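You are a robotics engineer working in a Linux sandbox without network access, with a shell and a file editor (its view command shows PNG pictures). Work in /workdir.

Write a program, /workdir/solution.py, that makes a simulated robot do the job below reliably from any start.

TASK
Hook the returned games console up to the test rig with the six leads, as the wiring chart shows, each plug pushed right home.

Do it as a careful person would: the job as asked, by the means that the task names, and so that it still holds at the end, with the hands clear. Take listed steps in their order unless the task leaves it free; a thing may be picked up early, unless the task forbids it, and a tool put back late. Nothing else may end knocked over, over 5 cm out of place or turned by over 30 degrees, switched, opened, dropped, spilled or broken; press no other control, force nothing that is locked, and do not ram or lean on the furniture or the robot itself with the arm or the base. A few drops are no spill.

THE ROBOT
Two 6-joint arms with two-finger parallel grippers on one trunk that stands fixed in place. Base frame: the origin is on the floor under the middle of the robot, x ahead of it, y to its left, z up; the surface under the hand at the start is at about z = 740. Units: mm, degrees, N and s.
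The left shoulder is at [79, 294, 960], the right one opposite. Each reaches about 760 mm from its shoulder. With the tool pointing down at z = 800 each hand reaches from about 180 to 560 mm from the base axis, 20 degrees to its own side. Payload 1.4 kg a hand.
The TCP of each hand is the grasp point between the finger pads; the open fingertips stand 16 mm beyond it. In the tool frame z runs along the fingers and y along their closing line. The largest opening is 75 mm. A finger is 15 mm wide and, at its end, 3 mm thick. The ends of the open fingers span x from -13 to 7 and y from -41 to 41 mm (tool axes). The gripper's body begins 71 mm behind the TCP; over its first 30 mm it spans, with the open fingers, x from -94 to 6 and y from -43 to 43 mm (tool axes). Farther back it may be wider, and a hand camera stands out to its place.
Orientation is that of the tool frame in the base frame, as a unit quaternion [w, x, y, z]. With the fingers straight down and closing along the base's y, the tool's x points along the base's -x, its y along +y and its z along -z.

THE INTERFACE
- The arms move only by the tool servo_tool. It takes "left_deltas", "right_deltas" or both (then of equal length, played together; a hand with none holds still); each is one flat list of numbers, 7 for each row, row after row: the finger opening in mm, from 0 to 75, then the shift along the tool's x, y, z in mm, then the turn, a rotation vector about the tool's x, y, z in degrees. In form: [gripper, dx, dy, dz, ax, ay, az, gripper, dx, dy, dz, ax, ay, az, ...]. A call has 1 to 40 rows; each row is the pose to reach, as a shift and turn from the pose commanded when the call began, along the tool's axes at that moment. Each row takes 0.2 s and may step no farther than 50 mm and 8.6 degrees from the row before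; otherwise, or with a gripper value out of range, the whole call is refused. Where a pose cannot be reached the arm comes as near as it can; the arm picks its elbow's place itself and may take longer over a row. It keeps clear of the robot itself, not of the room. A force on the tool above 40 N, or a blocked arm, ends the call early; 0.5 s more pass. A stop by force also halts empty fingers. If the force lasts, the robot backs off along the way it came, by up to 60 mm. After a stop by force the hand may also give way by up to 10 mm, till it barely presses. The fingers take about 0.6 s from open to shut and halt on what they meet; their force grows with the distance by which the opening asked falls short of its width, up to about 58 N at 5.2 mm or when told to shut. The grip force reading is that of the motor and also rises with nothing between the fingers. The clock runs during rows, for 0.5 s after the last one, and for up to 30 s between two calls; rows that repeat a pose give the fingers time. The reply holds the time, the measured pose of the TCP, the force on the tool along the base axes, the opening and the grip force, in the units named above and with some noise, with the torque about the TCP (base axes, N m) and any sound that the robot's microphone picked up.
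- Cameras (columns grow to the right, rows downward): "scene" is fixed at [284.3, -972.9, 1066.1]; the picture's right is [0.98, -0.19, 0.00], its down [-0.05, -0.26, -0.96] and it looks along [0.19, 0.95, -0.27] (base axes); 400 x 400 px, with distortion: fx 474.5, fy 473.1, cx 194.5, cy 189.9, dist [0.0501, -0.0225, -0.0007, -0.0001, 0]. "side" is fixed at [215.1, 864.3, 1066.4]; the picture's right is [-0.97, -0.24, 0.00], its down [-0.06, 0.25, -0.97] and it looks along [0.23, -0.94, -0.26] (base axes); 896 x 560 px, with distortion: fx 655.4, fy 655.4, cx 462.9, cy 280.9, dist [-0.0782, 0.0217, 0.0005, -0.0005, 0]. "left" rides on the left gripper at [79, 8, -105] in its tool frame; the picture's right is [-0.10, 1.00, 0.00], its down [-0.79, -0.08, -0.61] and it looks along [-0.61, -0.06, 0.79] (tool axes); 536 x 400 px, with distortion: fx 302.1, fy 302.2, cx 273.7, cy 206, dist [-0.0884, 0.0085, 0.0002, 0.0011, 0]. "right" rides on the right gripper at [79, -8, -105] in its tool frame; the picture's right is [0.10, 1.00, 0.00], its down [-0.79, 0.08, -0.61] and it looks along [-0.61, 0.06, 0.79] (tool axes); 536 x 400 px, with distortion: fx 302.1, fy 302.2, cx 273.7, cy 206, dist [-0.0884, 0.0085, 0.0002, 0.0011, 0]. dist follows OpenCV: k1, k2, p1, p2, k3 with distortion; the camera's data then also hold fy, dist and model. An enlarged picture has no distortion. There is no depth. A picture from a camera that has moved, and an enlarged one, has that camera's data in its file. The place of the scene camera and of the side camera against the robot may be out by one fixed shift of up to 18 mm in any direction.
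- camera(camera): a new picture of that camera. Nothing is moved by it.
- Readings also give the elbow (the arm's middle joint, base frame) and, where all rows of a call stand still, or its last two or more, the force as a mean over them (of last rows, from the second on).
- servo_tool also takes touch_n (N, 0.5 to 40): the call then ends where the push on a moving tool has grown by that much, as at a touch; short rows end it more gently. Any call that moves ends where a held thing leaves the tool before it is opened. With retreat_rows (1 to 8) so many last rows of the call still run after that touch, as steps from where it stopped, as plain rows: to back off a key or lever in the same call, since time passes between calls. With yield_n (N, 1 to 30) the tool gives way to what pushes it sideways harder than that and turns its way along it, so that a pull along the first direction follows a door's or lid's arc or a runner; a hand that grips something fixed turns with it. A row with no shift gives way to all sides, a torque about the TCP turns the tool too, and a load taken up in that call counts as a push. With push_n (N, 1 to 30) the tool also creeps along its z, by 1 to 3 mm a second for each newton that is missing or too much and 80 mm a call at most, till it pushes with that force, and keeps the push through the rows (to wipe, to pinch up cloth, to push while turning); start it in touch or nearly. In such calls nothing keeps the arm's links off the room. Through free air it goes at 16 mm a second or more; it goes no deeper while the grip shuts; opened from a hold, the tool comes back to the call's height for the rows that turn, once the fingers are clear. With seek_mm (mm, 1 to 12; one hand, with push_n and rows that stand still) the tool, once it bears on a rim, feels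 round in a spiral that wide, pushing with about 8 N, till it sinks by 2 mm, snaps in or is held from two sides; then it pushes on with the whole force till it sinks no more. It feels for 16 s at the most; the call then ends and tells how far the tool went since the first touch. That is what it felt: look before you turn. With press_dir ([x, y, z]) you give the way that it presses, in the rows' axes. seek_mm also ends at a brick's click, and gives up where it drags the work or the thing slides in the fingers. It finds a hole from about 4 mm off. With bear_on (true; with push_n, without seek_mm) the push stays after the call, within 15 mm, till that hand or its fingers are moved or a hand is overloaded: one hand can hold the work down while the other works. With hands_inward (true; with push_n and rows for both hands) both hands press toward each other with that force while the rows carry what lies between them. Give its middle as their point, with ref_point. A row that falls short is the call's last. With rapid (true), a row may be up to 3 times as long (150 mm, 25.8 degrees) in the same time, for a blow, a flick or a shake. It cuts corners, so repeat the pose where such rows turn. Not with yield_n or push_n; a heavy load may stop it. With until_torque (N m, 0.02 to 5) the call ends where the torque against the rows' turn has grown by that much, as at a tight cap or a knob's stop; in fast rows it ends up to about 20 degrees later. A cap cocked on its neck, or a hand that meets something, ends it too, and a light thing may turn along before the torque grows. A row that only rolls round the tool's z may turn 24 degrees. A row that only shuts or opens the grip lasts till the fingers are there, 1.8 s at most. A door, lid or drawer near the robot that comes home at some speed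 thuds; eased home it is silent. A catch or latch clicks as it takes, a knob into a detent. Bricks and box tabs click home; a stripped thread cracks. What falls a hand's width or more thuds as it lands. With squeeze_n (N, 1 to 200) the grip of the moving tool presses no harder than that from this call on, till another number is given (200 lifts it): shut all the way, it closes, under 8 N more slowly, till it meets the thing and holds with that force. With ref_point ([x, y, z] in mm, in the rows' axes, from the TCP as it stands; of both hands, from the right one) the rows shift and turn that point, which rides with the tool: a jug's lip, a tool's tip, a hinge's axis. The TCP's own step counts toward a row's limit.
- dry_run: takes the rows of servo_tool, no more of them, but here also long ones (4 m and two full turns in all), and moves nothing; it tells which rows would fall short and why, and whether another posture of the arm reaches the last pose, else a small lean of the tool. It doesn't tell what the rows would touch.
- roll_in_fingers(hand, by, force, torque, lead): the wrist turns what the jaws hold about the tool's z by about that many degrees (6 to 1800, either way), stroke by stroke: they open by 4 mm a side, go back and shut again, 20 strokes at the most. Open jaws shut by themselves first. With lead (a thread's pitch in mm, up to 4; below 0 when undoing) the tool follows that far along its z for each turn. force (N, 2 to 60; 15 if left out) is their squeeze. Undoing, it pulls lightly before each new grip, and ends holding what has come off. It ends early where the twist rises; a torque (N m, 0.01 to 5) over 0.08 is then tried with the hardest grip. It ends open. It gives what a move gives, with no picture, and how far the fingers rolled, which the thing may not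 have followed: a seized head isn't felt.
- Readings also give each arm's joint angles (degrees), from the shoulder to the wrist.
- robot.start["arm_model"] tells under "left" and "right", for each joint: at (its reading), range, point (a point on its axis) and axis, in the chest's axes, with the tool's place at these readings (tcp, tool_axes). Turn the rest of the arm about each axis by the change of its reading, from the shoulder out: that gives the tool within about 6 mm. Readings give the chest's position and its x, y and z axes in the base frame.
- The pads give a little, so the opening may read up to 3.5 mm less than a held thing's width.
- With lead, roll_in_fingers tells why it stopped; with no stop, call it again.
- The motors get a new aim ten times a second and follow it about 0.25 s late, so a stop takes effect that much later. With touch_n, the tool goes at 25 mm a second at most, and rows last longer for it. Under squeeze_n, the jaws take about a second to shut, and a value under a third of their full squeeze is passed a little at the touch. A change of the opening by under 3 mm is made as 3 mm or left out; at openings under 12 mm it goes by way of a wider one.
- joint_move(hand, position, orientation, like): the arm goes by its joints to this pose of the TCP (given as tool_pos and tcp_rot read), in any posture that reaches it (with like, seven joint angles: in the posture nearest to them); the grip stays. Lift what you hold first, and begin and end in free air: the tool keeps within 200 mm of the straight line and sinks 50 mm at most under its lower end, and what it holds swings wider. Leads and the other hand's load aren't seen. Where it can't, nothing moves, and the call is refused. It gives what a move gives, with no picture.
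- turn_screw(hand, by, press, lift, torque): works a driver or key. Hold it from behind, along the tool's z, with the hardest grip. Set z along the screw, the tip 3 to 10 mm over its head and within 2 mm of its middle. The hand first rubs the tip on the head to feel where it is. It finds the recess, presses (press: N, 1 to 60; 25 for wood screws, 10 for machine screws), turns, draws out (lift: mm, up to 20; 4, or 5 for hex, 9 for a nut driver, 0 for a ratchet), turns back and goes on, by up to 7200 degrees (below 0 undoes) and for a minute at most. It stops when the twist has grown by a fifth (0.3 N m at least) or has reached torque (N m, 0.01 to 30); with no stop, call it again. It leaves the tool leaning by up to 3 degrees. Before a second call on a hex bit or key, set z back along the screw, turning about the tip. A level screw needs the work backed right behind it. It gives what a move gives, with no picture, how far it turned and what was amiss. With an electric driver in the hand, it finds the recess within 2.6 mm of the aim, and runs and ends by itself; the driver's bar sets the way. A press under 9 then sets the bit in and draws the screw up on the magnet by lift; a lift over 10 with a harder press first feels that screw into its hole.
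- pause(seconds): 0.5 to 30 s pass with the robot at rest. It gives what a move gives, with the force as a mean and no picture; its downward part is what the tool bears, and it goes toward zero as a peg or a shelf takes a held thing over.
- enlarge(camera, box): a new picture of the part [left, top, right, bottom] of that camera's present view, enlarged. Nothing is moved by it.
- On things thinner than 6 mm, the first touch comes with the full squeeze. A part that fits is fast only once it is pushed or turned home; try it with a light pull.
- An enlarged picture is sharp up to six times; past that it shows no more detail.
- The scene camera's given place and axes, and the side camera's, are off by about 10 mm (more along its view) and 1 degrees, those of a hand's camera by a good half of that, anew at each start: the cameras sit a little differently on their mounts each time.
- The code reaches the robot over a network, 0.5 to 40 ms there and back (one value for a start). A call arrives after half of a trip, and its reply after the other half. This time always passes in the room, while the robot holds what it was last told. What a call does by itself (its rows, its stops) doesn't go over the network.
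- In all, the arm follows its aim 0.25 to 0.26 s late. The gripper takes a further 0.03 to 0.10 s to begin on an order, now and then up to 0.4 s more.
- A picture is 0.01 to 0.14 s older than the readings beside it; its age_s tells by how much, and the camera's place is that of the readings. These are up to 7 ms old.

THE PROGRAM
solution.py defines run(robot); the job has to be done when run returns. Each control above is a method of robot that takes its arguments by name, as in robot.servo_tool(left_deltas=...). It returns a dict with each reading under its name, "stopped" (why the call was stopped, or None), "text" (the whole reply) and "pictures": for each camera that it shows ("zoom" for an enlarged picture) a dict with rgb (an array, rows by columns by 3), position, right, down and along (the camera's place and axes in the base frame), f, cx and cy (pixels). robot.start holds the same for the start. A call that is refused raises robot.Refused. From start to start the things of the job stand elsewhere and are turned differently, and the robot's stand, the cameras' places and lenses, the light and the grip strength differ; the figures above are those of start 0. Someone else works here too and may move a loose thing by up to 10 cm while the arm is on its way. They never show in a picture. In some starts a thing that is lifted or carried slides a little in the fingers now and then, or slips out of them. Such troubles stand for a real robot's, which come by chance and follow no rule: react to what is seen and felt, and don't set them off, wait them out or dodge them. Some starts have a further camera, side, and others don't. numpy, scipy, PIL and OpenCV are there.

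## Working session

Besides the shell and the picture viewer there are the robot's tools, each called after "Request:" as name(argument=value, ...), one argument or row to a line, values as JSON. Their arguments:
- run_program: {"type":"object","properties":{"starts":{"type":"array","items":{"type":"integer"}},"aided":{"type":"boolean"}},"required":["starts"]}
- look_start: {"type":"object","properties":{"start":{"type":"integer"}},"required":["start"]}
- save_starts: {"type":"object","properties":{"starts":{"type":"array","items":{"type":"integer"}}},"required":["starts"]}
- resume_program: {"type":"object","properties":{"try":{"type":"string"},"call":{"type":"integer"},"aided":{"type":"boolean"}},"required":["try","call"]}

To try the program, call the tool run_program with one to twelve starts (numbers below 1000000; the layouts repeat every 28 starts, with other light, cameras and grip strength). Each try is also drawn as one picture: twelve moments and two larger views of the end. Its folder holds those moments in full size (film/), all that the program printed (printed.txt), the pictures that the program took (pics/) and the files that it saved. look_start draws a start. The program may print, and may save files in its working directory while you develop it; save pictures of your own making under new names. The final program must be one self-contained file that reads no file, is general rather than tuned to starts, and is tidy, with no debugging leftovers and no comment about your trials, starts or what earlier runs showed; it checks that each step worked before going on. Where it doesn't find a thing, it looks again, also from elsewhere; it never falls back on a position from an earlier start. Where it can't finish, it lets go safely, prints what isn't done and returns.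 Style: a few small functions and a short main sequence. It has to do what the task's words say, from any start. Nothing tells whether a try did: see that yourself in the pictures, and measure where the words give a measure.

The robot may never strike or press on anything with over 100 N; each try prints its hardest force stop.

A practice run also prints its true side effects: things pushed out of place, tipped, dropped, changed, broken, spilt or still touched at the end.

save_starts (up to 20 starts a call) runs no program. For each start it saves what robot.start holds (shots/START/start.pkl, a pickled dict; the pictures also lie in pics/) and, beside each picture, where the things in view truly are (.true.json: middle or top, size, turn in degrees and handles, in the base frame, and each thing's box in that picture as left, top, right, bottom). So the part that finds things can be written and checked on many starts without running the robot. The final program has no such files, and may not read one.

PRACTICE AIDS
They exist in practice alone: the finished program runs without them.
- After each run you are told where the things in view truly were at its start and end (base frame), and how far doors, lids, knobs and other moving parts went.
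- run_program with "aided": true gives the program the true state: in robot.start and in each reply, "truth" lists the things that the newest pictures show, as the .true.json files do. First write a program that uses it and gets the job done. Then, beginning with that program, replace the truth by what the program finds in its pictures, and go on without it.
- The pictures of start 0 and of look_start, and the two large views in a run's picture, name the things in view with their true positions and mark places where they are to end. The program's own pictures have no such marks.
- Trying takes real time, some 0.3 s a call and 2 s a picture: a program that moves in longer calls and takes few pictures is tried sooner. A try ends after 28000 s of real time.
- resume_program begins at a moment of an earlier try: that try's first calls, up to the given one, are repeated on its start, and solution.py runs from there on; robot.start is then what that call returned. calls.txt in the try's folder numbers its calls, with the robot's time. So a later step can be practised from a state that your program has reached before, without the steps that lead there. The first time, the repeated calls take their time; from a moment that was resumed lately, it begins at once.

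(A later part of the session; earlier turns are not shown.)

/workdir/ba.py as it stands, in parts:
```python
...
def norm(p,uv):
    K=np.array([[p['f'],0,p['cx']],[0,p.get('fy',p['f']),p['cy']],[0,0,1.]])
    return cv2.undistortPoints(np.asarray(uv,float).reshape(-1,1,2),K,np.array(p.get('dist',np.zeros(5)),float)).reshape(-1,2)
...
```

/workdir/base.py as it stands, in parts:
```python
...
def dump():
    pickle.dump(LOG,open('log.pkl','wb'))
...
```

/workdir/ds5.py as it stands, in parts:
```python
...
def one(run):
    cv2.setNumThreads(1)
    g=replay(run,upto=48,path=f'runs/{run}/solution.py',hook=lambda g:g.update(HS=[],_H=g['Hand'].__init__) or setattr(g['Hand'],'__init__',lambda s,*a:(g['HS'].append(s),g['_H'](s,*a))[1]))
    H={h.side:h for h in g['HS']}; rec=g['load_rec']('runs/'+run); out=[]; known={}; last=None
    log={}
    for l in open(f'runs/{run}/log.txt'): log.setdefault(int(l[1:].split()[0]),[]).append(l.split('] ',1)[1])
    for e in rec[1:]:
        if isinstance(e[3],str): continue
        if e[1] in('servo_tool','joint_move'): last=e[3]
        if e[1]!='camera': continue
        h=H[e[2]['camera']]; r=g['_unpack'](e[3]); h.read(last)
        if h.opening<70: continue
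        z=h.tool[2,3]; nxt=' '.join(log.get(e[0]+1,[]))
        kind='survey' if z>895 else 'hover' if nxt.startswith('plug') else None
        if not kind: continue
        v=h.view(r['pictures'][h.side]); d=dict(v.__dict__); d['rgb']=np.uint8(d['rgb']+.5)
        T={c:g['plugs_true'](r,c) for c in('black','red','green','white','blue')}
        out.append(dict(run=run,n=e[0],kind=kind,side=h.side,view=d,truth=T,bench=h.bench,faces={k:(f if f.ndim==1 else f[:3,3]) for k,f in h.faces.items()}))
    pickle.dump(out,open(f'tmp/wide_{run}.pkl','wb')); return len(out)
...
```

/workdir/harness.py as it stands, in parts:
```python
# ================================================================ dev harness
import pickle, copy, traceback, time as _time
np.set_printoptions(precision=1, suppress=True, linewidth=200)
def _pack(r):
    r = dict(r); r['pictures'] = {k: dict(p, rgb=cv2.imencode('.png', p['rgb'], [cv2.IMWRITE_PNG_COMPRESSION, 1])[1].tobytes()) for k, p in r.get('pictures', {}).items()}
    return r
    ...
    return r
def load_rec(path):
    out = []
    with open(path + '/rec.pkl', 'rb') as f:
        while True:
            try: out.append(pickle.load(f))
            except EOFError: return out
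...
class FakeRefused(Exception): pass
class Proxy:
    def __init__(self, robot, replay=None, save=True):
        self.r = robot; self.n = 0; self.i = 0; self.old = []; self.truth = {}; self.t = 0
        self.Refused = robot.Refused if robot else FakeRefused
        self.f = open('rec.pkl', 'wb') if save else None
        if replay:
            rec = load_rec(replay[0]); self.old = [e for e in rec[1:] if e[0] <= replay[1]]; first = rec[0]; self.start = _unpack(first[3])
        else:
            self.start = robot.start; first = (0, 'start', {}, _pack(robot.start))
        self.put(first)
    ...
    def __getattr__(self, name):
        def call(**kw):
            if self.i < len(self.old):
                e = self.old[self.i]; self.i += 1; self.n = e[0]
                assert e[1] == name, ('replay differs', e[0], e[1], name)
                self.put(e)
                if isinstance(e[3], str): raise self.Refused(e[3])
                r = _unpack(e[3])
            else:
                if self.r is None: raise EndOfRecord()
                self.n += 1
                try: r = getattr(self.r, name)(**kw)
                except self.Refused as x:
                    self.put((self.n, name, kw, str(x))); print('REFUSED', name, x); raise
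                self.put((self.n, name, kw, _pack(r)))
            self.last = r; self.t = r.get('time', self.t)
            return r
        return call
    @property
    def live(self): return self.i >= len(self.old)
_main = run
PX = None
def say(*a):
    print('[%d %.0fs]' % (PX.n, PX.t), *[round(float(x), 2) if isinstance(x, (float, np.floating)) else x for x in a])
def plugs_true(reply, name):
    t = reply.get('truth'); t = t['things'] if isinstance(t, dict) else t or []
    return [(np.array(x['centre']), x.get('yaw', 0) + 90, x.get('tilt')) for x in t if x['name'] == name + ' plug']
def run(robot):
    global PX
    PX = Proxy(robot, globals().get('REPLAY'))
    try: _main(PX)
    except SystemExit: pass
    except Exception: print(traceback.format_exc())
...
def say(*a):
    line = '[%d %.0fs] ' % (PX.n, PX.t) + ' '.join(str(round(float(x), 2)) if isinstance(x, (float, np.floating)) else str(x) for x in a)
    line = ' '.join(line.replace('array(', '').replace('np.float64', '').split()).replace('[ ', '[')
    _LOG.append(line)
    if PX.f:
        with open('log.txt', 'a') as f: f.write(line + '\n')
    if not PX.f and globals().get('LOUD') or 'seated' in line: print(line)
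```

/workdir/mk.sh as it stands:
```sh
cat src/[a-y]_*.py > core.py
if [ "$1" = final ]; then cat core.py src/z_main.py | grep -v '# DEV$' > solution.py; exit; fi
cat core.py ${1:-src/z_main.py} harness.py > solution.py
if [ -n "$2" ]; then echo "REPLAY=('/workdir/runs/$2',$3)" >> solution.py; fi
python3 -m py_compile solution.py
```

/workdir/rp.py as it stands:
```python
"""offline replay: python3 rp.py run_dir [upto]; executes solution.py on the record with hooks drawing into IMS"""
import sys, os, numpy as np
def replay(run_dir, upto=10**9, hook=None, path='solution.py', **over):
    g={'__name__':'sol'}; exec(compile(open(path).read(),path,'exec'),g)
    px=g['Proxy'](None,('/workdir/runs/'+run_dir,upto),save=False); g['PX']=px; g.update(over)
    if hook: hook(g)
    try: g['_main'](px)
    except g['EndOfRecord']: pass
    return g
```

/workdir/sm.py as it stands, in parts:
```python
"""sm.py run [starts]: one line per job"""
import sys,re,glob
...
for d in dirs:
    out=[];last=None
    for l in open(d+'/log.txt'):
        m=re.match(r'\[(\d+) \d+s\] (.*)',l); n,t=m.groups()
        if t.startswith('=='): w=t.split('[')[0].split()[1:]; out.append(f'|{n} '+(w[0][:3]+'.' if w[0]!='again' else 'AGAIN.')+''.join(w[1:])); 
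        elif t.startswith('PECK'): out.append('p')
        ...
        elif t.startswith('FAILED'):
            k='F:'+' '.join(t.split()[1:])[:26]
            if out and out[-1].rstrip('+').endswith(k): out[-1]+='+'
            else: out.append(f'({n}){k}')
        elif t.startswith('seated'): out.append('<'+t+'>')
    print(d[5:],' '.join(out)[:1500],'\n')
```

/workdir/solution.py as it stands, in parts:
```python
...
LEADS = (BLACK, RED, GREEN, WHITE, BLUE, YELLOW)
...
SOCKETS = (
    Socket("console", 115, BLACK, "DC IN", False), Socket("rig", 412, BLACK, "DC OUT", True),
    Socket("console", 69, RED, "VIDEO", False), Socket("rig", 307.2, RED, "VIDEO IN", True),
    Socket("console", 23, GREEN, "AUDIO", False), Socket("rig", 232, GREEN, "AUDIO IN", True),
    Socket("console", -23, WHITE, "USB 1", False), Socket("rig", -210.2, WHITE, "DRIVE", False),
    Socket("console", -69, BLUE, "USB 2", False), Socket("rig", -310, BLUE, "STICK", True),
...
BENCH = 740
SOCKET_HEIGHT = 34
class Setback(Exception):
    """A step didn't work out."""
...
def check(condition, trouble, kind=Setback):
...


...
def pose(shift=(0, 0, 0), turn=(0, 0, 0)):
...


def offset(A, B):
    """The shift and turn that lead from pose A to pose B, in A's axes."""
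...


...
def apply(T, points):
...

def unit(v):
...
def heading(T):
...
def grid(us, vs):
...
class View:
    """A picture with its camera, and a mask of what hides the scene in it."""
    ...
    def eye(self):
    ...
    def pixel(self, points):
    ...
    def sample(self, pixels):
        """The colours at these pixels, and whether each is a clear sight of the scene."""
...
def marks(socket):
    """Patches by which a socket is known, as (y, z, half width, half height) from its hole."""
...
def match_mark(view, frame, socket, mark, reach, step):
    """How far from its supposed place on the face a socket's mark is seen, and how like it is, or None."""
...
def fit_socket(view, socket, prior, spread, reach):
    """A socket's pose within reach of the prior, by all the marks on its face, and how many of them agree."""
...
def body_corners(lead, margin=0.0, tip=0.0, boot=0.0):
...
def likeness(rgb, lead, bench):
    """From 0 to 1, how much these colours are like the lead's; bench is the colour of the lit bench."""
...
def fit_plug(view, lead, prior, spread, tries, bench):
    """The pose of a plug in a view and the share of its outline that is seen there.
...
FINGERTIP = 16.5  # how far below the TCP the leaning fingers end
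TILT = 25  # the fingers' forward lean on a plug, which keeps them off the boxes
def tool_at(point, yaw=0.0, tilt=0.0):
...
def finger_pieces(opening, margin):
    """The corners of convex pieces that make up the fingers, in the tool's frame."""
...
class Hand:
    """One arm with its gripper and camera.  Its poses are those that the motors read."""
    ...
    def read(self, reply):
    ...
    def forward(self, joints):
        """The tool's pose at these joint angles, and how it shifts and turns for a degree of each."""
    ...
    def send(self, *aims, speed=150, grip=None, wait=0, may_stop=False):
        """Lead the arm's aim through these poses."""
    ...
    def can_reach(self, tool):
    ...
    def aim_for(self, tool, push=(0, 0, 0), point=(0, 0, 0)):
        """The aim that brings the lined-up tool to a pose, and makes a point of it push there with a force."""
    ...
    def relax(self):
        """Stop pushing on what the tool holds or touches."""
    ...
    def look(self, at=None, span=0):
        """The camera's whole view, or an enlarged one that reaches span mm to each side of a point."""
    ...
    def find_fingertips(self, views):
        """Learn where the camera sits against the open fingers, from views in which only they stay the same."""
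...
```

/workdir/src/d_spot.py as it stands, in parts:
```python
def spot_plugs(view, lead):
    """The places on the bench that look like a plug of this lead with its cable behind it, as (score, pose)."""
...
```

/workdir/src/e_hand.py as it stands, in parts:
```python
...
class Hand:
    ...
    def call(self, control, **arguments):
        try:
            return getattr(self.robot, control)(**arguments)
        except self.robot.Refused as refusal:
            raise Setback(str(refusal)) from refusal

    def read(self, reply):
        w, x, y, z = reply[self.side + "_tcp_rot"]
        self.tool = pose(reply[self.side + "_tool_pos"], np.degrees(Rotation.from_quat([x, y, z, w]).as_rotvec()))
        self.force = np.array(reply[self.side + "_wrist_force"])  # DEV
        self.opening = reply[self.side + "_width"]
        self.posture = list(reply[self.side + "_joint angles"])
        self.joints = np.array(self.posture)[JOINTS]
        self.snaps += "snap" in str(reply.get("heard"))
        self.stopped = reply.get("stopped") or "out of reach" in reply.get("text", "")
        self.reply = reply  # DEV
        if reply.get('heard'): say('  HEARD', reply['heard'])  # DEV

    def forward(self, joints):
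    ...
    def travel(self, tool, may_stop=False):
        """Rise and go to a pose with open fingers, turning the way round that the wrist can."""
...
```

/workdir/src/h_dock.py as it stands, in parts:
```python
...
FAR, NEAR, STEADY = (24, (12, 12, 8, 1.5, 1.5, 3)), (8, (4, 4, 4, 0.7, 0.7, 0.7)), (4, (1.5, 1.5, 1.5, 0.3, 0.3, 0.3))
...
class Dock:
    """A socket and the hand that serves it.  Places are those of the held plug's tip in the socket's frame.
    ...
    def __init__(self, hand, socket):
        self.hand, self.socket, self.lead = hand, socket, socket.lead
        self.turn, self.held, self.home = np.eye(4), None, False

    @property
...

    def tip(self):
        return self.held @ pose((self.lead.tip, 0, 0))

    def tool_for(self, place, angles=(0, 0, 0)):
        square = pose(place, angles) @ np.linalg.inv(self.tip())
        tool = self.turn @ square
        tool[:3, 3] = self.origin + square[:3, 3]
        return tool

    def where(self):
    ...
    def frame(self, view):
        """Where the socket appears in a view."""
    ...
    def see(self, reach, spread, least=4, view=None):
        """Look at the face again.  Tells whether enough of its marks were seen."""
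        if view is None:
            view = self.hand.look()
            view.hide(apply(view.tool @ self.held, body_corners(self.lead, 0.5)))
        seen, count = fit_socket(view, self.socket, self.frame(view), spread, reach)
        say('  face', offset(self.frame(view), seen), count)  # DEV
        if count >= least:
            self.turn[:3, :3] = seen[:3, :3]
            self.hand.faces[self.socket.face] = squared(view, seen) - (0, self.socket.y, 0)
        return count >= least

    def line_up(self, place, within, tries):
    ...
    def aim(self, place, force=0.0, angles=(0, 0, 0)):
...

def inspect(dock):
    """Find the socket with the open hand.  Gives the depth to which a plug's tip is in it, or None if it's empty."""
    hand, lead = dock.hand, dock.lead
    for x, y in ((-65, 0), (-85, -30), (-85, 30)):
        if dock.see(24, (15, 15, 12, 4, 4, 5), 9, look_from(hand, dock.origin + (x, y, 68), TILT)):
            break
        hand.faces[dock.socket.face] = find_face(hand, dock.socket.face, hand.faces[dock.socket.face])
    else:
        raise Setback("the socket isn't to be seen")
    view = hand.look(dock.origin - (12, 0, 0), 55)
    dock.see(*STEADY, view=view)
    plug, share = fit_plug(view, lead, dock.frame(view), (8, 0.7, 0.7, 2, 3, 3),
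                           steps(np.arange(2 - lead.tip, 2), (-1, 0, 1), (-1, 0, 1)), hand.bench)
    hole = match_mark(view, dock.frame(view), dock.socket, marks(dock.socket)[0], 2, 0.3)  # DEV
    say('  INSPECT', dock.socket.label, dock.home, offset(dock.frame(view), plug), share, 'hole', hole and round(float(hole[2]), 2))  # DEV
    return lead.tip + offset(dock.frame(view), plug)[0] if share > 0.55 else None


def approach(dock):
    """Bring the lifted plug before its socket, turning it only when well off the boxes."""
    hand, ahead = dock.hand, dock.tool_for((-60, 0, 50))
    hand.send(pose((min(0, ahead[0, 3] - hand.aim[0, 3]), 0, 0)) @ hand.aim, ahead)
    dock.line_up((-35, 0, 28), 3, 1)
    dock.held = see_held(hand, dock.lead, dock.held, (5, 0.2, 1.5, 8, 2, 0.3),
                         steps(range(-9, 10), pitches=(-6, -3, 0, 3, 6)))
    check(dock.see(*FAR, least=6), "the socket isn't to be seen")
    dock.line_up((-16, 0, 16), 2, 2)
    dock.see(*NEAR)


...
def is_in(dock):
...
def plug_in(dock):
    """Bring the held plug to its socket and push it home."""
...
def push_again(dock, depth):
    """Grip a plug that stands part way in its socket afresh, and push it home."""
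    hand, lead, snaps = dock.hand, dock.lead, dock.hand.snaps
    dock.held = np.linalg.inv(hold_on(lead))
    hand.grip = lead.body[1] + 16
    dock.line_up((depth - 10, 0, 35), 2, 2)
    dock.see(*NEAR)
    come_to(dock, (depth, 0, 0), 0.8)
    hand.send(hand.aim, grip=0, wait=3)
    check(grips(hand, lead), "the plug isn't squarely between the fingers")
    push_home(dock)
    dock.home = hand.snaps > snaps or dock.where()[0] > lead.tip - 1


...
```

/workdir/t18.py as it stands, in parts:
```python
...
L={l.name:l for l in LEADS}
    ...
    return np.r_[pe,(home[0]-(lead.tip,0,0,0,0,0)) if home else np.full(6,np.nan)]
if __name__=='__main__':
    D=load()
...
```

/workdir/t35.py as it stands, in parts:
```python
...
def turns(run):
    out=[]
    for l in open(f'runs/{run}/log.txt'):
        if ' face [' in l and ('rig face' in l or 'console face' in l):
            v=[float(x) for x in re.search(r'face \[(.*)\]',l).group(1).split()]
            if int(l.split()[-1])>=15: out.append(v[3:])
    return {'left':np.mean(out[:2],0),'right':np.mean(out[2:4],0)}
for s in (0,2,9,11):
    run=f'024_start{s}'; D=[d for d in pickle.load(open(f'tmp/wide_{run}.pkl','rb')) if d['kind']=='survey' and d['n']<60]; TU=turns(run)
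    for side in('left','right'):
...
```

```bash
cd /workdir; cat > src/f_find.py <<'E'


# ---------------------------------------------------------------- finding things

def park(hand):
    hand.travel(tool_at((330, hand.sign * 480, 900)), may_stop=True)


def look_from(hand, point, tilt):
    """A view with the open hand at a point, leaning forward by the tilt or as much more as the arm needs."""
    for tool in (tool_at(point, 0, tilt + more) for more in range(0, 30, 4)):
        if hand.can_reach(tool):
            hand.travel(tool, may_stop=True)
            break
    return hand.look()


def squared(view, seen):
    """Where the hand would have to go to reach the origin of a frame that is seen turned, though it stands square."""
    return view.tool[:3, 3] + (seen[:3, 3] - view.tool[:3, 3]) @ seen[:3, :3]


def note_face(hand, view, socket, seen):
    """Keep the place of the middle of a socket's face, and the turn with which this hand sees it."""
    hand.faces[socket.face] = squared(view, seen) - (0, socket.y, 0)
    hand.turns[socket.face] = pose(-seen[:3, 3]) @ seen


def search_socket(view, socket, guess):
    """The best fit of a socket near the guess or beside it, and the number of marks that agree with it."""
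    best = guess, 0
    for y, x in ((0, 0), *itertools.product((-35, 35, -70, 70, -105, 105, -140, 140), (0,)), (0, -45), (0, 45)):
        fit = fit_socket(view, socket, guess @ pose((x, y, 0)), (20, 40, 12, 4, 4, 5), 24)
        best = max(best, fit, key=lambda fit: fit[1])
        if best[1] >= 20:
            break
    return best


def find_face(hand, name, guess):
    """Find the rig's or the console's face round about a guess at its middle.  Tells whether it was found."""
    socket = sorted((socket for socket in SOCKETS if socket.face == name), key=lambda s: -hand.sign * s.y)[1]
    guess = guess + (0, socket.y, 0)
    for x, y in ((-115, -40), (-125, -130), (-125, 60), (-160, -80), (-95, 10)):
        view = look_from(hand, (guess[0] + x, guess[1] + hand.sign * y, 847), 20)
        seen, count = search_socket(view, socket, pose(guess))
        say(name, 'face', offset(np.eye(4), seen), count)  # DEV
        if count >= 15:
            note_face(hand, view, socket, seen)
            return True
    return False


def room_before_boxes(hand, points):
    """How far each of these points lies in front of the boxes."""
    console, rig = hand.faces["console"], hand.faces["rig"]
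    limit = np.where(abs(points[..., 1] - rig[1]) < 475, rig[0], 999)
    return np.where(abs(points[..., 1] - console[1]) < 160, console[0], limit) - points[..., 0]


def survey(hand, shift=0):
    """Views of the bench on this hand's side, set right by the turn with which the hand sees the boxes."""
    ys = [hand.sign * max(hand.sign * hand.faces["rig"][1] + y + 2 * shift, y / 2 - 25) for y in (440, 255, 70)]
    views = [look_from(hand, (310 + shift, y, 915), -10) for y in ys[::-1]]
    views += [look_from(hand, (425 + shift, y, 905), 11) for y in ys]
    for view in views:
        view.camera = pose(view.tool[:3, 3]) @ hand.turns["rig"].T @ pose(-view.tool[:3, 3]) @ view.camera
    return views


def may_be_loose(hand, lead, plug, ports):
    """Whether a plug that is seen there would be neither on a box nor in one of the ports."""
    middle = apply(plug, (-lead.body[0] / 2, 0, 0))
    plugged = abs(heading(plug)) < 35 and any(np.linalg.norm((middle - port)[:2]) < 55 for port in ports)
    return room_before_boxes(hand, middle) > -12 and not plugged


def loose_plugs(hand, views, lead, ports=()):
    """The likely places of the lead's loose plugs, the likeliest first."""
    found = []
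    for score, plug in sorted((spot for view in views for spot in spot_plugs(view, lead)), key=lambda s: -s[0]):
        same = [spot for spot in found if np.linalg.norm(spot[1][:3, 3] - plug[:3, 3]) < 50]
        if same:
            same[0][0] += 0.3 * score * (same[0][1][:3, 0] @ plug[:3, 0] > 0.8)
        elif may_be_loose(hand, lead, plug, ports):
            found.append([score, plug])
    found.sort(key=lambda spot: (abs(spot[1][1, 3] - hand.faces["rig"][1]) > 550, -spot[0]))
    say(lead.name, [(round(float(s), 2), *np.r_[p[:2, 3], heading(p)].astype(int).tolist()) for s, p in found[:4]])  # DEV
    return [plug for _, plug in found]
E
cat > src/g_pick.py <<'E'


# ---------------------------------------------------------------- picking up

DESCENT = (15, 0, -35)  # the hand comes down from the robot's side, clear of the boxes


def steps(xs=(0,), ys=(0,), zs=(0,), pitches=(0,), yaws=(0,)):
    return np.array(list(itertools.product(xs, ys, zs, (0,), pitches, yaws)), float)


def level(plug):
    return pose(plug[:3, 3], (0, 0, heading(plug)))


def rear(lead, plug):
    return apply(plug, (-lead.body[0], 0, 0))


def clearance(cables, point):
    """How far a point lies from the nearest of these points on the bench."""
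    return np.linalg.norm(np.reshape(cables, (-1, 2)) - point[:2], axis=1).min(initial=99)


def hold_on(lead, back=-4, opening=0, lean=0, yaw=0, tilt=TILT):
    """The tool's pose in a plug's frame, with the fingertips as low as its underside, so far back from its rear."""
    rise = FINGERTIP + opening / 4 * abs(np.sin(np.radians(lean)))
    under = pose((-lead.body[0] - back, 0, -lead.body[2] / 2), (0, 0, yaw))
    return under @ pose(turn=(lean, 0, 0)) @ tool_at((0, 0, rise), 0, tilt)


def plan_hold(hand, lead, plug, back, opening, *angles):
    """The most upright hold on a lying plug within the arm's reach, and the room that it leaves to the boxes."""
    fingers = np.vstack([np.linspace(piece[:4], piece[4:], 8).reshape(-1, 3) for piece in finger_pieces(opening, 0)])
    options = []
    for lean, yaw, tilt in itertools.product(*angles):
        hold = hold_on(lead, back, opening, lean, yaw, tilt)
        points = apply(level(plug) @ hold, fingers)
        room = room_before_boxes(hand, points[points[:, 2] < plug[2, 3] + 55]).min()
        options.append((abs(lean) + min(abs(yaw), 20) + tilt + 3 * max(0, 4 - room), hold, room))
        PX.info[id(hold)] = lean, yaw, tilt  # DEV
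    for _, hold, room in sorted(options, key=lambda option: option[0]):
        if all(hand.can_reach(pose((0, 0, z)) @ level(plug) @ hold) for z in (0, 90)):
            say('  hold', back, PX.info[id(hold)], room)  # DEV
            return hold, room
    return None, -np.inf


def plan_grip(hand, lead, plug, tilt=TILT):
    return plan_hold(hand, lead, plug, -4, lead.body[1] + 16, (0, -6, 6, -12, 12), (0, -12, 12), (tilt, TILT + 10))


def plan_pinch(hand, lead, plug, back=12):
    return plan_hold(hand, lead, plug, back, 18, (0, -9, 9, -18, 18), (0, -15, 15, 180), (TILT, TILT + 10))


def tool_over(hand, lead, plug, height):
    """The tool's pose at that height over a grip on a plug, or else over a pinch of its cable."""
    hold = plan_grip(hand, lead, plug)[0]
    hold = plan_pinch(hand, lead, plug)[0] if hold is None else hold
    check(hold is not None, "the plug is out of reach")
    return pose((0, 0, height)) @ level(plug) @ hold


def see_lying(hand, lead, plug, span, reach, turn):
    """A closer look at a plug that lies within reach and turn of this pose.  Gives its pose and the view."""
    view = hand.look(apply(plug, (-lead.body[0] / 2, 0, 0)), span)
    tries = steps(np.arange(-reach - 2, reach + 3, 2), np.arange(-reach, reach + 1, 2), yaws=(-4, 0, 4)[turn < 3::1 + 2 * (turn < 3)])
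    seen, share = fit_plug(view, lead, plug, (reach + 2, reach, 5, turn, turn, 1.7 * turn), tries, hand.bench)
    say('  plug', seen[:3, 3], heading(seen), offset(plug, seen), share)  # DEV
    check(share > 0.45, "no plug is seen there")
    return seen, view


def hover(hand, lead, plug):
    """Go over a plug that lies about there and find it again from close by."""
    for _ in range(2):
        back = max(0, 45 - room_before_boxes(hand, plug[:3, 3]))
        hand.travel(pose((-back, 0, 0)) @ tool_over(hand, lead, plug, 90) @ pose((15, 0, 0)))
        near = [spot for _, spot in spot_plugs(hand.look(), lead) if np.linalg.norm(spot[:3, 3] - plug[:3, 3]) < 45]
        plug, view = see_lying(hand, lead, (near + [plug])[0], 60, 10, 3.5)
        cable = cable_behind(view, lead, plug)
        say('  tail', cable, len(near))  # DEV
        check(abs(cable) > 0.1, "no cable leaves the plug")
        if cable > 0:
            hand.grip = lead.body[1] + 30
            hand.line_up(tool_over(hand, lead, plug, 58), DESCENT, 1.5, 1)
            return see_lying(hand, lead, plug, 50, 8, 2)[0]
        plug = level(plug) @ pose((-lead.body[0], 0, 0), (0, 0, 180))
    raise Setback("it's unclear which way the plug points")


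def close_on(hand, lead, plug, hold, opening, leeway):
    """Lower the fingers to the bench at a hold on the plug and shut them.  Gives the plug's pose in the tool's frame."""
    hand.grip = opening
    hand.line_up(pose((0, 0, 18)) @ level(plug) @ hold, DESCENT, 1.5, 3)
    plug = see_lying(hand, lead, plug, 36, 6, 1.5)[0]
    for depth in (-7, 5, 9, 13):
        hand.send(hand.aim_for(pose((0, 0, -depth)) @ level(plug) @ hold), speed=30)
        _, aside, high = offset(level(plug), hand.tool)[:3] - hold[:3, 3]
        say('  down', depth, offset(level(plug), hand.tool)[:3] - hold[:3, 3])  # DEV
        check(abs(aside) < leeway and high < max(0, -depth) + leeway + 1, "something is in the fingers' way", Crowded)
        if depth > 0 and high + depth > 2.5:
            break
    held = np.linalg.solve(hand.tool, plug)
    hand.send(hand.aim, grip=0, wait=3)
    say('  width', hand.opening - lead.body[1])  # DEV
    return held


def grips(hand, lead):
    return -3 < hand.opening - lead.body[1] < 1


def pick_up(hand, lead, plug, tilt):
    """Take the plug that lies there by its sides.  Gives its pose in the tool's frame."""
    hold, room = plan_grip(hand, lead, plug, tilt)
    check(room > -2, "there is no room for the fingers", Crowded)
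    held = close_on(hand, lead, plug, hold, lead.body[1] + 16, 4)
    check(grips(hand, lead), "the plug isn't squarely between the fingers", Crowded)
    hand.send(pose((0, 0, 75)) @ hand.aim, speed=100)
    middle, way = apply(held, (-lead.body[0] / 2, 0, 0)) * (1, 0, 1), unit(held[:3, 0] * (1, 0, 1))
    return pose(middle + way * lead.body[0] / 2, (0, np.degrees(np.arctan2(-way[2], way[0])), 0))


def freer_place(hand, lead, plug, cables):
    """A pose near a plug's where it would lie within reach and clearer of the boxes and of these cables."""
    def worth(place):
        spot, room = rear(lead, place), room_before_boxes(hand, apply(place, body_corners(lead, tip=lead.tip))).min()
        shift = spot - rear(lead, plug)
        return (min(clearance(cables, spot), 32) + 2 * min(room, 28) + min(spot[0], 270)
                - 0.15 * np.linalg.norm(shift) - 0.25 * max(0, -shift @ plug[:3, 0]))

    turn = 0 if plan_grip(hand, lead, plug)[0] is not None else np.clip(-heading(plug), -40, 40)
    turned = pose(rear(lead, plug), (0, 0, heading(plug) + turn)) @ pose((lead.body[0], 0, 0))
    places = [pose(far * pose(turn=(0, 0, way))[:3, 0]) @ turned for far in (25, 40, 55) for way in range(0, 360, 30)]
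    places.sort(key=worth, reverse=True)
    return next((place for place in places if hand.can_reach(place @ hold_on(lead))), pose((-35, 0, 0)) @ turned)


def pull_clear(hand, lead, plug, cables, back=12):
    """Draw a plug by its cable to a freer place."""
    plug = level(hover(hand, lead, plug))
    hold, place = plan_pinch(hand, lead, plug, back)[0], freer_place(hand, lead, plug, cables)
    check(hold is not None, "the plug is out of reach")
    say('  PULL', lead.name, rear(lead, plug)[:2], rear(lead, place)[:2], heading(place) - heading(plug), clearance(cables, rear(lead, plug)), clearance(cables, rear(lead, place)))  # DEV
    close_on(hand, lead, plug, hold, 18, 20)
    goal = place @ np.linalg.solve(plug, hand.aim)
    hand.send(pose((0, 0, 16)) @ hand.aim, pose((0, 0, 16)) @ goal, pose((0, 0, 4)) @ goal, speed=60)
    let_go(hand)


def see_held(hand, lead, held, spread, tries):
    """The held plug's pose in the tool's frame, near the supposed one."""
    check(grips(hand, lead), "the plug has slipped")
    view = hand.look(apply(hand.tool @ held, (-10, 0, 0)), 30)
    plug, share = fit_plug(view, lead, view.tool @ held, spread, tries, hand.bench)
    say('  held', offset(view.tool @ held, plug), share, 'w', hand.opening - lead.body[1])  # DEV
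    return np.linalg.solve(view.tool, plug) if share > 0.4 else held


def let_go(hand):
    """Open the fingers a little and draw them up and away."""
    if hand.grip == 0:
        hand.send(hand.aim, grip=hand.opening + 10, wait=2, may_stop=True)
    if hand.aim[2, 3] < 820:
        up = (0, 0, 1) - hand.aim[2, 1] * hand.aim[:3, 1]
        hand.send(pose(30 * up - (6, 0, 0)) @ hand.aim, pose((850 - hand.aim[2, 3]) * up - (20, 0, 0)) @ hand.aim,
                  speed=100, may_stop=True)


def put_back(hand, place):
    """Lay the held plug where the tool took it up."""
    off_boxes = pose((-max(0, 80 - room_before_boxes(hand, hand.tool[:3, 3])), 0, 0)) @ hand.aim
    over = pose((min(0, off_boxes[0, 3] - place[0, 3]), 0, 75)) @ place
    hand.send(off_boxes, pose((0, 0, over[2, 3] - off_boxes[2, 3])) @ off_boxes, over, pose((0, 0, -70)) @ over, speed=120)
E
python3 - <<'E'
def sub(f,a,b,n=1):
    s=open(f).read(); assert s.count(a)>=1,(f,a); open(f,'w').write(s.replace(a,b) if n==0 else s.replace(a,b,n))
f='src/g_pick.py'
sub(f,'''    tries = steps(np.arange(-reach - 2, reach + 3, 2), np.arange(-reach, reach + 1, 2), yaws=(-4, 0, 4)[turn < 3::1 + 2 * (turn < 3)])
''','''    tries = steps(range(-reach - 2, reach + 3, 2), range(-reach, reach + 1, 2), yaws=(-4, 0, 4) if turn > 3 else (0,))
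''')
open('src/d_spot.py','a').write('''

def cable_behind(view, lead, plug):
    """By how much it looks more like the lead's cable behind a plug's body than in front of it."""
    def cable(xs, ys):
        colours, seen = view.sample(view.pixel(apply(plug, np.stack([xs, ys, 0 * xs - 1], -1))))
        return (likeness(colours, lead, np.median(colours, (0, 1))) * seen)[abs(ys[:, 0]) < 6].max(0).mean()

    xs, ys = grid(range(15, 28, 2), range(-15, 16))
    return cable(-lead.body[0] - xs, ys) - cable(xs, ys)
''')
f='src/h_dock.py'
sub(f,'''        self.turn, self.held, self.home = np.eye(4), None, False
''','''        self.held, self.home, self.tilt, self.roll = None, False, TILT, 0
''')
sub(f,'''    def tip(self):''','''    @property
    def turn(self):
        return self.hand.turns[self.socket.face]

    def plan(self):
        """Lean the hand as much as the arm needs to reach the socket: sideways for a round tip, else forward."""
        for k in range(3):
            self.tilt, self.roll = (TILT, -13 * k * self.hand.sign) if len(self.lead.hole) == 1 else (TILT + 5 * k, 0)
            self.held = np.linalg.inv(hold_on(self.lead, tilt=self.tilt))
            if self.hand.can_reach(self.tool_for((self.lead.tip + 25, 0, 0))):
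                break
        say('  plan', self.socket.label, self.tilt, self.roll)  # DEV

    def tip(self):''')
sub(f,"square = pose(place, angles) @ np.linalg.inv(self.tip())","square = pose(place, np.add(angles, (self.roll, 0, 0))) @ np.linalg.inv(self.tip())")
sub(f,'''            self.turn[:3, :3] = seen[:3, :3]
            self.hand.faces[self.socket.face] = squared(view, seen) - (0, self.socket.y, 0)
''','''            note_face(self.hand, view, self.socket, seen)
''')
s=open(f).read()
a=s.index('def inspect(dock):'); b=s.index('def approach(dock):')
s=s[:a]+'''def inspect(dock):
    """Look at the socket with the open hand.  Gives the depth to which a plug's tip is in it, or None if it's empty."""
    hand, lead, face = dock.hand, dock.lead, dock.socket.face
    for x, y in ((-65, 0), (-85, -30), (-85, 30)):
        view = look_from(hand, dock.origin + (x, y, 68), TILT)
        if dock.see(24, (15, 15, 12, 2, 2, 3), 12, view) or dock.see(12, (5, 5, 5, 1, 1, 1.5), 4, view):
            view = hand.look(dock.origin - (12, 0, 0), 55)
            dock.see(*STEADY, view=view)
            hole = match_mark(view, dock.frame(view), dock.socket, marks(dock.socket)[0], 4, 0.3)
            if hole and hole[2] > 0.92:
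                say('  INSPECT', dock.socket.label, dock.home, 'empty', hole[2])  # DEV
                return None
            home = dock.frame(view) @ pose(turn=(dock.roll, 0, 0))
            plug, share = fit_plug(view, lead, home, (8, 1.2, 1, 2 + abs(dock.roll), 0.8, 2),
                                   steps(range(2 - lead.tip, 2), range(-2, 3), range(-2, 3)), hand.bench)
            say('  INSPECT', dock.socket.label, dock.home, offset(home, plug), share, 'hole', hole and round(float(hole[2]), 2))  # DEV
            if share > 0.63:
                return lead.tip + offset(home, plug)[0]
        elif y == 0 and not dock.home:
            find_face(hand, face, hand.faces[face])
    say('  INSPECT', dock.socket.label, dock.home, 'UNKNOWN')  # DEV
    return lead.tip if dock.home else None


'''+s[b:]
open(f,'w').write(s)
sub(f,"dock.line_up((-35, 0, 28), 3, 1)","dock.line_up((-35, 0, 28), 3, 2)")
sub(f,'''    dock.held = np.linalg.inv(hold_on(lead))
''','''    dock.plan()
''')
sub(f,'''    dock.home = hand.snaps > snaps or dock.where()[0] > lead.tip - 1
''','''    dock.home = hand.snaps > snaps or dock.home and is_in(dock)
''')
sub('harness.py',"self.truth = {};","self.truth = {}; self.info = {};")
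sub('harness.py',"                self.n += 1\n","                self.n += 1\n                if self.n > BUDGET: say('seated? budget'); raise SystemExit\n")
sub('harness.py',"class Proxy:","BUDGET = 1250\nclass Proxy:")
E
cat > src/z_main.py <<'E'


# ---------------------------------------------------------------- the job

Job = namedtuple("Job", "hand lead docks cables")  # cables: points on the bench that the other leads take up


def first_end_first(job, plugs):
    """A lead's two ends in their order: the console's first, unless that would leave the cable much slacker."""
    ends = sorted(plugs, key=lambda plug: plug[1, 3] * job.hand.sign)
    spans = [np.linalg.norm(dock.origin - (60, 0, 0) - other[:3, 3]) for dock, other in zip(job.docks, ends[::-1])]
    return ends if spans[0] + 120 > spans[1] else ends[::-1]


def find_plug(job, attempt):
    """Go over one of the lead's loose plugs and give its pose."""
    ports = [dock.origin for dock in job.docks if dock.home]
    plugs = loose_plugs(job.hand, survey(job.hand, (0, 20, -20)[attempt % 3]), job.lead, ports)[:4]
    if not ports and len(plugs) > 1:
        plugs[:2] = first_end_first(job, plugs[:2])
    for plug in plugs:
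        with suppress(Setback):
            say('  try', job.lead.name, plug[:2, 3], heading(plug))  # DEV
            return hover(job.hand, job.lead, plug)
    raise Setback("no loose plug is to be seen")


def fill(job, attempt):
    """Take a loose plug to an empty socket; where that fails, leave it ready for another try."""
    hand, plug = job.hand, find_plug(job, attempt)
    dock = [dock for dock in job.docks if not dock.home][-1 if plug[1, 0] * hand.sign > 0 else 0]
    say('==', job.lead.name, dock.socket.label, plug[:2, 3], heading(plug))  # DEV
    dock.plan()
    try:
        dock.held = pick_up(hand, job.lead, plug, dock.tilt)
    except Crowded as trouble:  # DEV
        say('CROWDED', trouble)  # DEV
        let_go(hand)  # DEV
        return pull_clear(hand, job.lead, plug, job.cables, (12, 22, 32)[attempt % 3])  # DEV
    except Crowded:
        let_go(hand)
        return pull_clear(hand, job.lead, plug, job.cables, (12, 22, 32)[attempt % 3])
    place = pose((0, 0, -75)) @ hand.aim
    try:
        plug_in(dock)
    except Setback:
        hand.relax()
        if hand.opening > 3:
            put_back(hand, place)
        raise
    hand.relax()


def tend(job, attempt):
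    """Look at a lead's two sockets and do the next thing that they need.  Tells whether both plugs were home."""
    for dock in job.docks:
        depth = inspect(dock)
        dock.home = dock.home and depth is not None
        if depth is not None and (not dock.home or depth < job.lead.tip - 6):
            say('== again', dock.socket.label, depth)  # DEV
            push_again(dock, depth)
            job.hand.relax()
            return False
    if all(dock.home for dock in job.docks):
        return True
    fill(job, attempt)
    return False


def connect(job, attempts):
    """Work on a lead till both of its plugs are seen home.  Tells whether they already were."""
    for attempt in attempts:
        try:
            if tend(job, attempt):
                break
        except Setback as trouble:  # DEV
            say('FAILED', job.lead.name, trouble)  # DEV
        except Setback:
            pass
        let_go(job.hand)
    park(job.hand)
    return attempt == attempts[0]


def look_round(hands):
    """Learn how the cameras sit and find the boxes with each hand.  Gives the plugs that were seen of each lead."""
    guess, ends = np.array([535, -60, BENCH + SOCKET_HEIGHT]), {}
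    for hand in hands.values():
        park(hand)
    for hand in hands.values():
        hand.find_fingertips([look_from(hand, (380, hand.sign * y, 880), -5) for y in (330, 200, 70)])
        check(find_face(hand, "rig", guess), "the rig isn't to be seen")
        guess = hand.faces["rig"]
        check(find_face(hand, "console", guess - (10, 0, 0)), "the console isn't to be seen")
        views = survey(hand)
        ends |= {lead: loose_plugs(hand, views, lead)[:2] for lead in LEADS if lead.hand == hand.side}
        park(hand)
    return ends


def bow(one, other):
    """Points along the bow in which a lead's cable lies when it's plugged into these two docks."""
    half, turn = (one.origin - other.origin)[1] / 2, np.linspace(-0.2, np.pi + 0.2, 50)
    deep = np.sqrt(2 * (one.lead.cable / np.pi) ** 2 - half ** 2)
    return (one.origin + other.origin)[:2] / 2 + np.c_[-42 - deep * np.sin(turn), half * np.cos(turn)]


def plan_jobs(docks, ends):
    """The leads in the order that lays the fewest cables over loose plugs, and else from the middle outward."""
    def cost(first, later):
        covered = sum(max(0, 40 - clearance(bows[first], rear(later, plug))) ** 2 for plug in ends[later])
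        return covered + 120 * (0 < pairs[later][0].socket.y / pairs[first][0].socket.y < 1)

    pairs = {lead: [dock for dock in docks if dock.lead is lead] for lead in LEADS}
    bows = {lead: bow(*pairs[lead]) for lead in LEADS}
    costs = {pair: cost(*pair) for pair in itertools.permutations(LEADS, 2)}
    order = min(itertools.permutations(LEADS), key=lambda leads: sum(map(costs.get, itertools.combinations(leads, 2))))
    say('order', [lead.name for lead in order])  # DEV
    return [Job(pairs[lead][0].hand, lead, pairs[lead], [bows[first] for first in order[:k]])
            for k, lead in enumerate(order)]


def make_room(job, ends):
    """Draw this lead's plugs aside where an earlier lead's cable would come to lie over them."""
    lying = [np.linspace(plugs[0][:2, 3], plugs[-1][:2, 3], 50) for lead, plugs in ends.items()
             if plugs and lead is not job.lead]
    for plug in ends[job.lead]:
        say('  clearance', job.lead.name, clearance(job.cables, rear(job.lead, plug)))  # DEV
        if clearance(job.cables, rear(job.lead, plug)) < 18:
            with suppress(Setback):
                say('== room', job.lead.name, plug[:2, 3])  # DEV
                pull_clear(job.hand, job.lead, plug, job.cables + lying)
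            let_go(job.hand)
            park(job.hand)
    job.cables.extend(lying)


def run(robot):
    hands = {side: Hand(robot, side) for side in ("left", "right")}
    docks = [Dock(hands[socket.lead.hand], socket) for socket in SOCKETS]
    with suppress(Setback):
        ends = look_round(hands)
        jobs = plan_jobs(docks, ends)
        for job in jobs:
            make_room(job, ends)
        for first in range(0, 24, 6):
            untouched = [connect(job, range(first, first + 6)) for job in jobs]
            say('seated', sum(dock.home for dock in docks))  # DEV
            if all(untouched):
                break
    for dock in docks:
        if not dock.home:
            print(f"Not done: the {dock.lead.name} plug isn't home in {dock.socket.label}.")
E
sh mk.sh && python3 -m pyflakes solution.py 2>/dev/null | head; cat > t36.py <<'E'
"""first close look of hover: fit and tail, from the records"""
from t18 import *
from rp import replay
import re
def one(run):
    cv2.setNumThreads(1)
    g=replay(run,upto=48,path=f'runs/{run}/solution.py',hook=lambda g:g.update(HS=[],_H=g['Hand'].__init__) or setattr(g['Hand'],'__init__',lambda s,*a:(g['HS'].append(s),g['_H'](s,*a))[1]))
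    H={h.side:h for h in g['HS']}; rec=g['load_rec']('runs/'+run); out=[]; name=None; prev=None
    for l in open(f'runs/{run}/log.txt'):
        n=int(l[1:].split()[0]); t=l.split('] ',1)[1]
        if t.startswith('==') and 'again' not in t: name=t.split()[1]
        if t.startswith('plug') and rec[n-1][1]=='camera' and rec[n][1]=='enlarge':
            lead=L[name]; h=H[lead.hand]; h.read(rec[n-2][3]); r=g['_unpack'](rec[n][3]); v=h.view(r['pictures']['zoom'])
            w=View.__new__(View); w.__dict__.update(v.__dict__)
            x=[float(a) for a in re.findall(r'-?[\d.]+',t)]; P=pose(x[:3],(0,0,x[3])); 
            P,q=fit_plug(w,lead,P,(12,10,5,3.5,3.5,6),steps(range(-12,13,2),range(-10,11,2),yaws=(-4,0,4)),h.bench)
            T=g['plugs_true'](r,name); m=apply(P,(-lead.body[0]/2,0,0)); near=[(np.linalg.norm((c-m)[:2]),(heading(P)-y+180)%360-180,c[2]) for c,y,_ in T]
            out.append((run[9:],n,name,round(x[-1],2),round(float(q),2),round(float(cable_behind(w,lead,P)),2),np.array(min(near)).round().tolist() if near else None))
    return out
if __name__=='__main__':
    R=sum(Pool(2).map(one,[f'024_start{s}' for s in (0,2,9,11)],1),[]); pickle.dump(R,open('tmp/t36.pkl','wb'))
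    for c in L:
        good=[r for r in R if r[2]==c and r[6] and r[6][0]<30 and abs(r[6][1])<30]; print(c,'good',[(r[4],r[5]) for r in good][:14]); print('   other',[(r[0],r[1],r[4],r[5],r[6]) for r in R if r[2]==c and r not in good][:12])
E
time python3 t36.py
```

```text
black good [(1.0, 1.0), (0.98, 1.0), (0.97, 1.0), (0.99, 1.0), (1.0, 1.0), (0.93, 1.0), (0.66, 1.0), (0.59, 0.98), (0.74, 1.0), (0.47, 0.0)]
   other [('2', 1779, 0.6, 0.0, [207.0, -178.0, 774.0]), ('2', 1784, 0.71, 0.0, [99.0, 94.0, 774.0]), ('2', 1790, 0.83, 0.0, [97.0, 94.0, 774.0]), ('11', 69, 0.59, 0.26, [312.0, 105.0, 746.0]), ('11', 75, 0.53, 0.33, [299.0, 93.0, 746.0]), ('11', 96, 0.61, 0.42, [308.0, 109.0, 746.0]), ('11', 102, 0.52, 0.21, [309.0, 106.0, 746.0]), ('11', 126, 0.97, -1.0, [5.0, -178.0, 746.0]), ('11', 153, 0.57, 0.54, [301.0, 93.0, 746.0]), ('11', 159, 0.61, -0.14, [302.0, 93.0, 746.0]), ('11', 182, 0.64, 0.55, [312.0, 108.0, 746.0]), ('11', 191, 0.48, 0.0, [63.0, 160.0, 746.0])]
red good [(0.97, 0.99), (0.99, 0.99), (0.98, 0.99), (0.96, 0.99), (0.77, 1.0), (0.99, 1.0), (0.99, 0.99), (0.91, 1.0), (0.93, 0.99), (0.93, 0.99), (0.99, 0.99), (0.98, 0.99)]
   other []
green good [(0.98, 0.99), (1.0, 0.99), (1.0, 0.99), (0.91, 0.98), (0.87, 0.96), (0.95, 0.97), (1.0, 0.96), (1.0, 0.99), (0.73, 0.98), (0.96, 0.99), (1.0, 0.98)]
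   other []
white good [(0.98, 0.95), (0.9, 0.98), (0.92, 0.91), (0.92, 0.95), (0.36, 1.0), (0.89, 1.0), (0.99, 0.7), (0.86, 1.0), (0.89, 1.0)]
   other [('2', 529, 0.27, 1.0, [19.0, 68.0, 748.0]), ('2', 550, 0.44, -0.05, [152.0, 97.0, 748.0]), ('2', 571, 0.32, -0.31, [148.0, 110.0, 748.0]), ('2', 1338, 0.34, -0.04, [273.0, 107.0, 748.0]), ('2', 1359, 0.4, 0.23, [99.0, -42.0, 748.0]), ('2', 1365, 0.28, 0.21, [71.0, -36.0, 748.0]), ('2', 1386, 0.26, 0.87, [134.0, 77.0, 748.0]), ('2', 1391, 0.24, -0.13, [274.0, 95.0, 748.0]), ('2', 1394, 0.3, -0.88, [0.0, 77.0, 748.0]), ('2', 1435, 0.19, 0.11, [153.0, 90.0, 748.0]), ('2', 1438, 0.3, -0.03, [276.0, 94.0, 748.0]), ('2', 1634, 0.28, 0.02, [168.0, 91.0, 748.0])]
blue good [(1.0, 0.99), (0.95, 0.98), (0.98, 0.99), (0.97, 0.99), (0.85, 0.99), (0.98, 0.99), (0.97, 0.98), (0.97, 0.98)]
   other []
yellow good []
   other [('0', 494, 0.92, 1.0, None), ('0', 553, 1.0, 1.0, None), ('2', 707, 0.98, 1.0, None), ('2', 763, 0.98, 1.0, None), ('9', 535, 0.95, 1.0, None), ('9', 591, 0.98, 1.0, None), ('11', 504, 1.0, 1.0, None), ('11', 562, 0.98, 1.0, None)]
real	0m47.154s
user	1m6.328s
sys	0m1.676s
```

```bash
cd /workdir; python3 - <<'E'
def sub(f,a,b,n=1):
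    s=open(f).read(); assert s.count(a)>=1,(f,a); open(f,'w').write(s.replace(a,b) if n==0 else s.replace(a,b,n))
f='src/g_pick.py'
sub(f,'''Gives its pose and the view."""''','''

    Gives its pose, the share of its outline that is seen, and how clearly its cable is seen to leave at the rear.
    """''')
sub(f,'''of this pose.  

''','''of this pose.

''')
sub(f,"    return seen, view\n","    return seen, share, cable_behind(view, lead, seen)\n")
sub(f,'''        plug, view = see_lying(hand, lead, (near + [plug])[0], 60, 10, 3.5)
        cable = cable_behind(view, lead, plug)
''','''        plug, share, cable = see_lying(hand, lead, (near + [plug])[0], 60, 10, 3.5)
''')
sub(f,'''check(abs(cable) > 0.1, "no cable leaves the plug")''','''check(share + abs(cable) > 1.25, "what lies there isn't the plug")''')
f='src/z_main.py'
sub(f,'''    except Crowded as trouble:  # DEV
        say('CROWDED', trouble)  # DEV
        let_go(hand)  # DEV
        return pull_clear(hand, job.lead, plug, job.cables, (12, 22, 32)[attempt % 3])  # DEV
    except Crowded:
''','''    except Crowded:
        say('CROWDED', sys.exc_info()[1])  # DEV
''')
sub(f,'''        except Setback as trouble:  # DEV
            say('FAILED', job.lead.name, trouble)  # DEV
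        except Setback:
            pass
        let_go(job.hand)
''','''        let_go(job.hand)
''')
sub(f,'''        try:
            if tend(job, attempt):''','''        with suppress(Setback):
            if tend(job, attempt):''')
sub('harness.py','import pickle, copy,','import sys, pickle, copy,')
open('harness.py','a').write('''
class suppress:
    def __init__(self, kind): self.kind = kind
    def __enter__(self): pass
    def __exit__(self, t, v, tb):
        if t and issubclass(t, self.kind):
            say('FAILED', tb.tb_frame.f_code.co_name, v); return True
''')
s=open('sm.py').read()
s=s.replace("k='F:'+' '.join(t.split()[1:])[:26]","k='F:'+t.split()[1][:4]+':'+' '.join(t.split()[2:])[:24]")
s=s.replace("w[0][:3]+'.' if w[0]!='again' else 'AGAIN.'","w[0][:3]+'.' if w[0] not in('again','room') else w[0].upper()+'.'")
s=s.replace("        elif t.startswith('seated')","        elif 'UNKNOWN' in t: out.append('?'+''.join(t.split()[1:-2]))\n        elif t.startswith('seated')")
open('sm.py','w').write(s)
E
sh mk.sh; python3 - <<'E'
import ast,builtins
src=open('/workdir/solution.py').read(); t=ast.parse(src)
names={n.id for n in ast.walk(t) if isinstance(n,ast.Name) and isinstance(n.ctx,ast.Load)}
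defs={n.id for n in ast.walk(t) if isinstance(n,ast.Name) and isinstance(n.ctx,ast.Store)}|{n.name for n in ast.walk(t) if isinstance(n,(ast.FunctionDef,ast.ClassDef))}|{a.arg for n in ast.walk(t) if isinstance(n,ast.arguments) for a in n.args+n.kwonlyargs+[x for x in (n.vararg,n.kwarg) if x]}|{(a.asname or a.name) for n in ast.walk(t) if isinstance(n,(ast.Import,ast.ImportFrom)) for a in n.names}|set(dir(builtins))
print(names-defs)
E
sed -n '/^def push_again/,/^def truth/p' src/h_dock.py
```

```text
{'refusal'}
def push_again(dock, depth):
    """Grip a plug that stands part way in its socket afresh, and push it home."""
    hand, lead, snaps = dock.hand, dock.lead, dock.hand.snaps
    dock.plan()
    hand.grip = lead.body[1] + 16
    dock.line_up((depth - 10, 0, 35), 2, 2)
    dock.see(*NEAR)
    come_to(dock, (depth, 0, 0), 0.8)
    hand.send(hand.aim, grip=0, wait=3)
    check(grips(hand, lead), "the plug isn't squarely between the fingers")
    push_home(dock)
    dock.home = hand.snaps > snaps or dock.home and is_in(dock)


def truth_near(dock):  # DEV
```

```bash
cd /workdir; python3 - <<'E'
def sub(f,a,b,n=1):
    s=open(f).read(); assert s.count(a)>=1,(f,a); open(f,'w').write(s.replace(a,b) if n==0 else s.replace(a,b,n))
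f='src/e_hand.py'
sub(f,'''            return getattr(self.robot, control)(**arguments)
        except self.robot.Refused as refusal:
            raise Setback(str(refusal)) from refusal
''','''            reply = getattr(self.robot, control)(**arguments)
        except self.robot.Refused as refusal:
            raise Setback(str(refusal)) from refusal
        self.snaps += "snap" in str(reply.get("heard"))
        if reply.get('heard'): say('  HEARD', control, reply['heard'])  # DEV
        return reply
''')
sub(f,'''        self.snaps += "snap" in str(reply.get("heard"))
        self.stopped''','''        self.stopped''')
sub(f,"        if reply.get('heard'): say('  HEARD', reply['heard'])  # DEV\n","")
sub('src/z_main.py',"deep = np.sqrt(2 * (one.lead.cable / np.pi) ** 2 - half ** 2)","deep = np.sqrt(max(0, 2 * ((one.lead.cable + 6) / np.pi) ** 2 - half ** 2))")
sub('src/z_main.py',"np.c_[-42 - deep","np.c_[-40 - deep")
E
sed 's/^        for first in range(0, 24, 6):/        for job in jobs[:1]: tend(job, 0); let_go(job.hand); tend(job, 1)\n        raise SystemExit\n&/' src/z_main.py > tmp/x.py; sh mk.sh tmp/x.py
```

```text
(no output)
```

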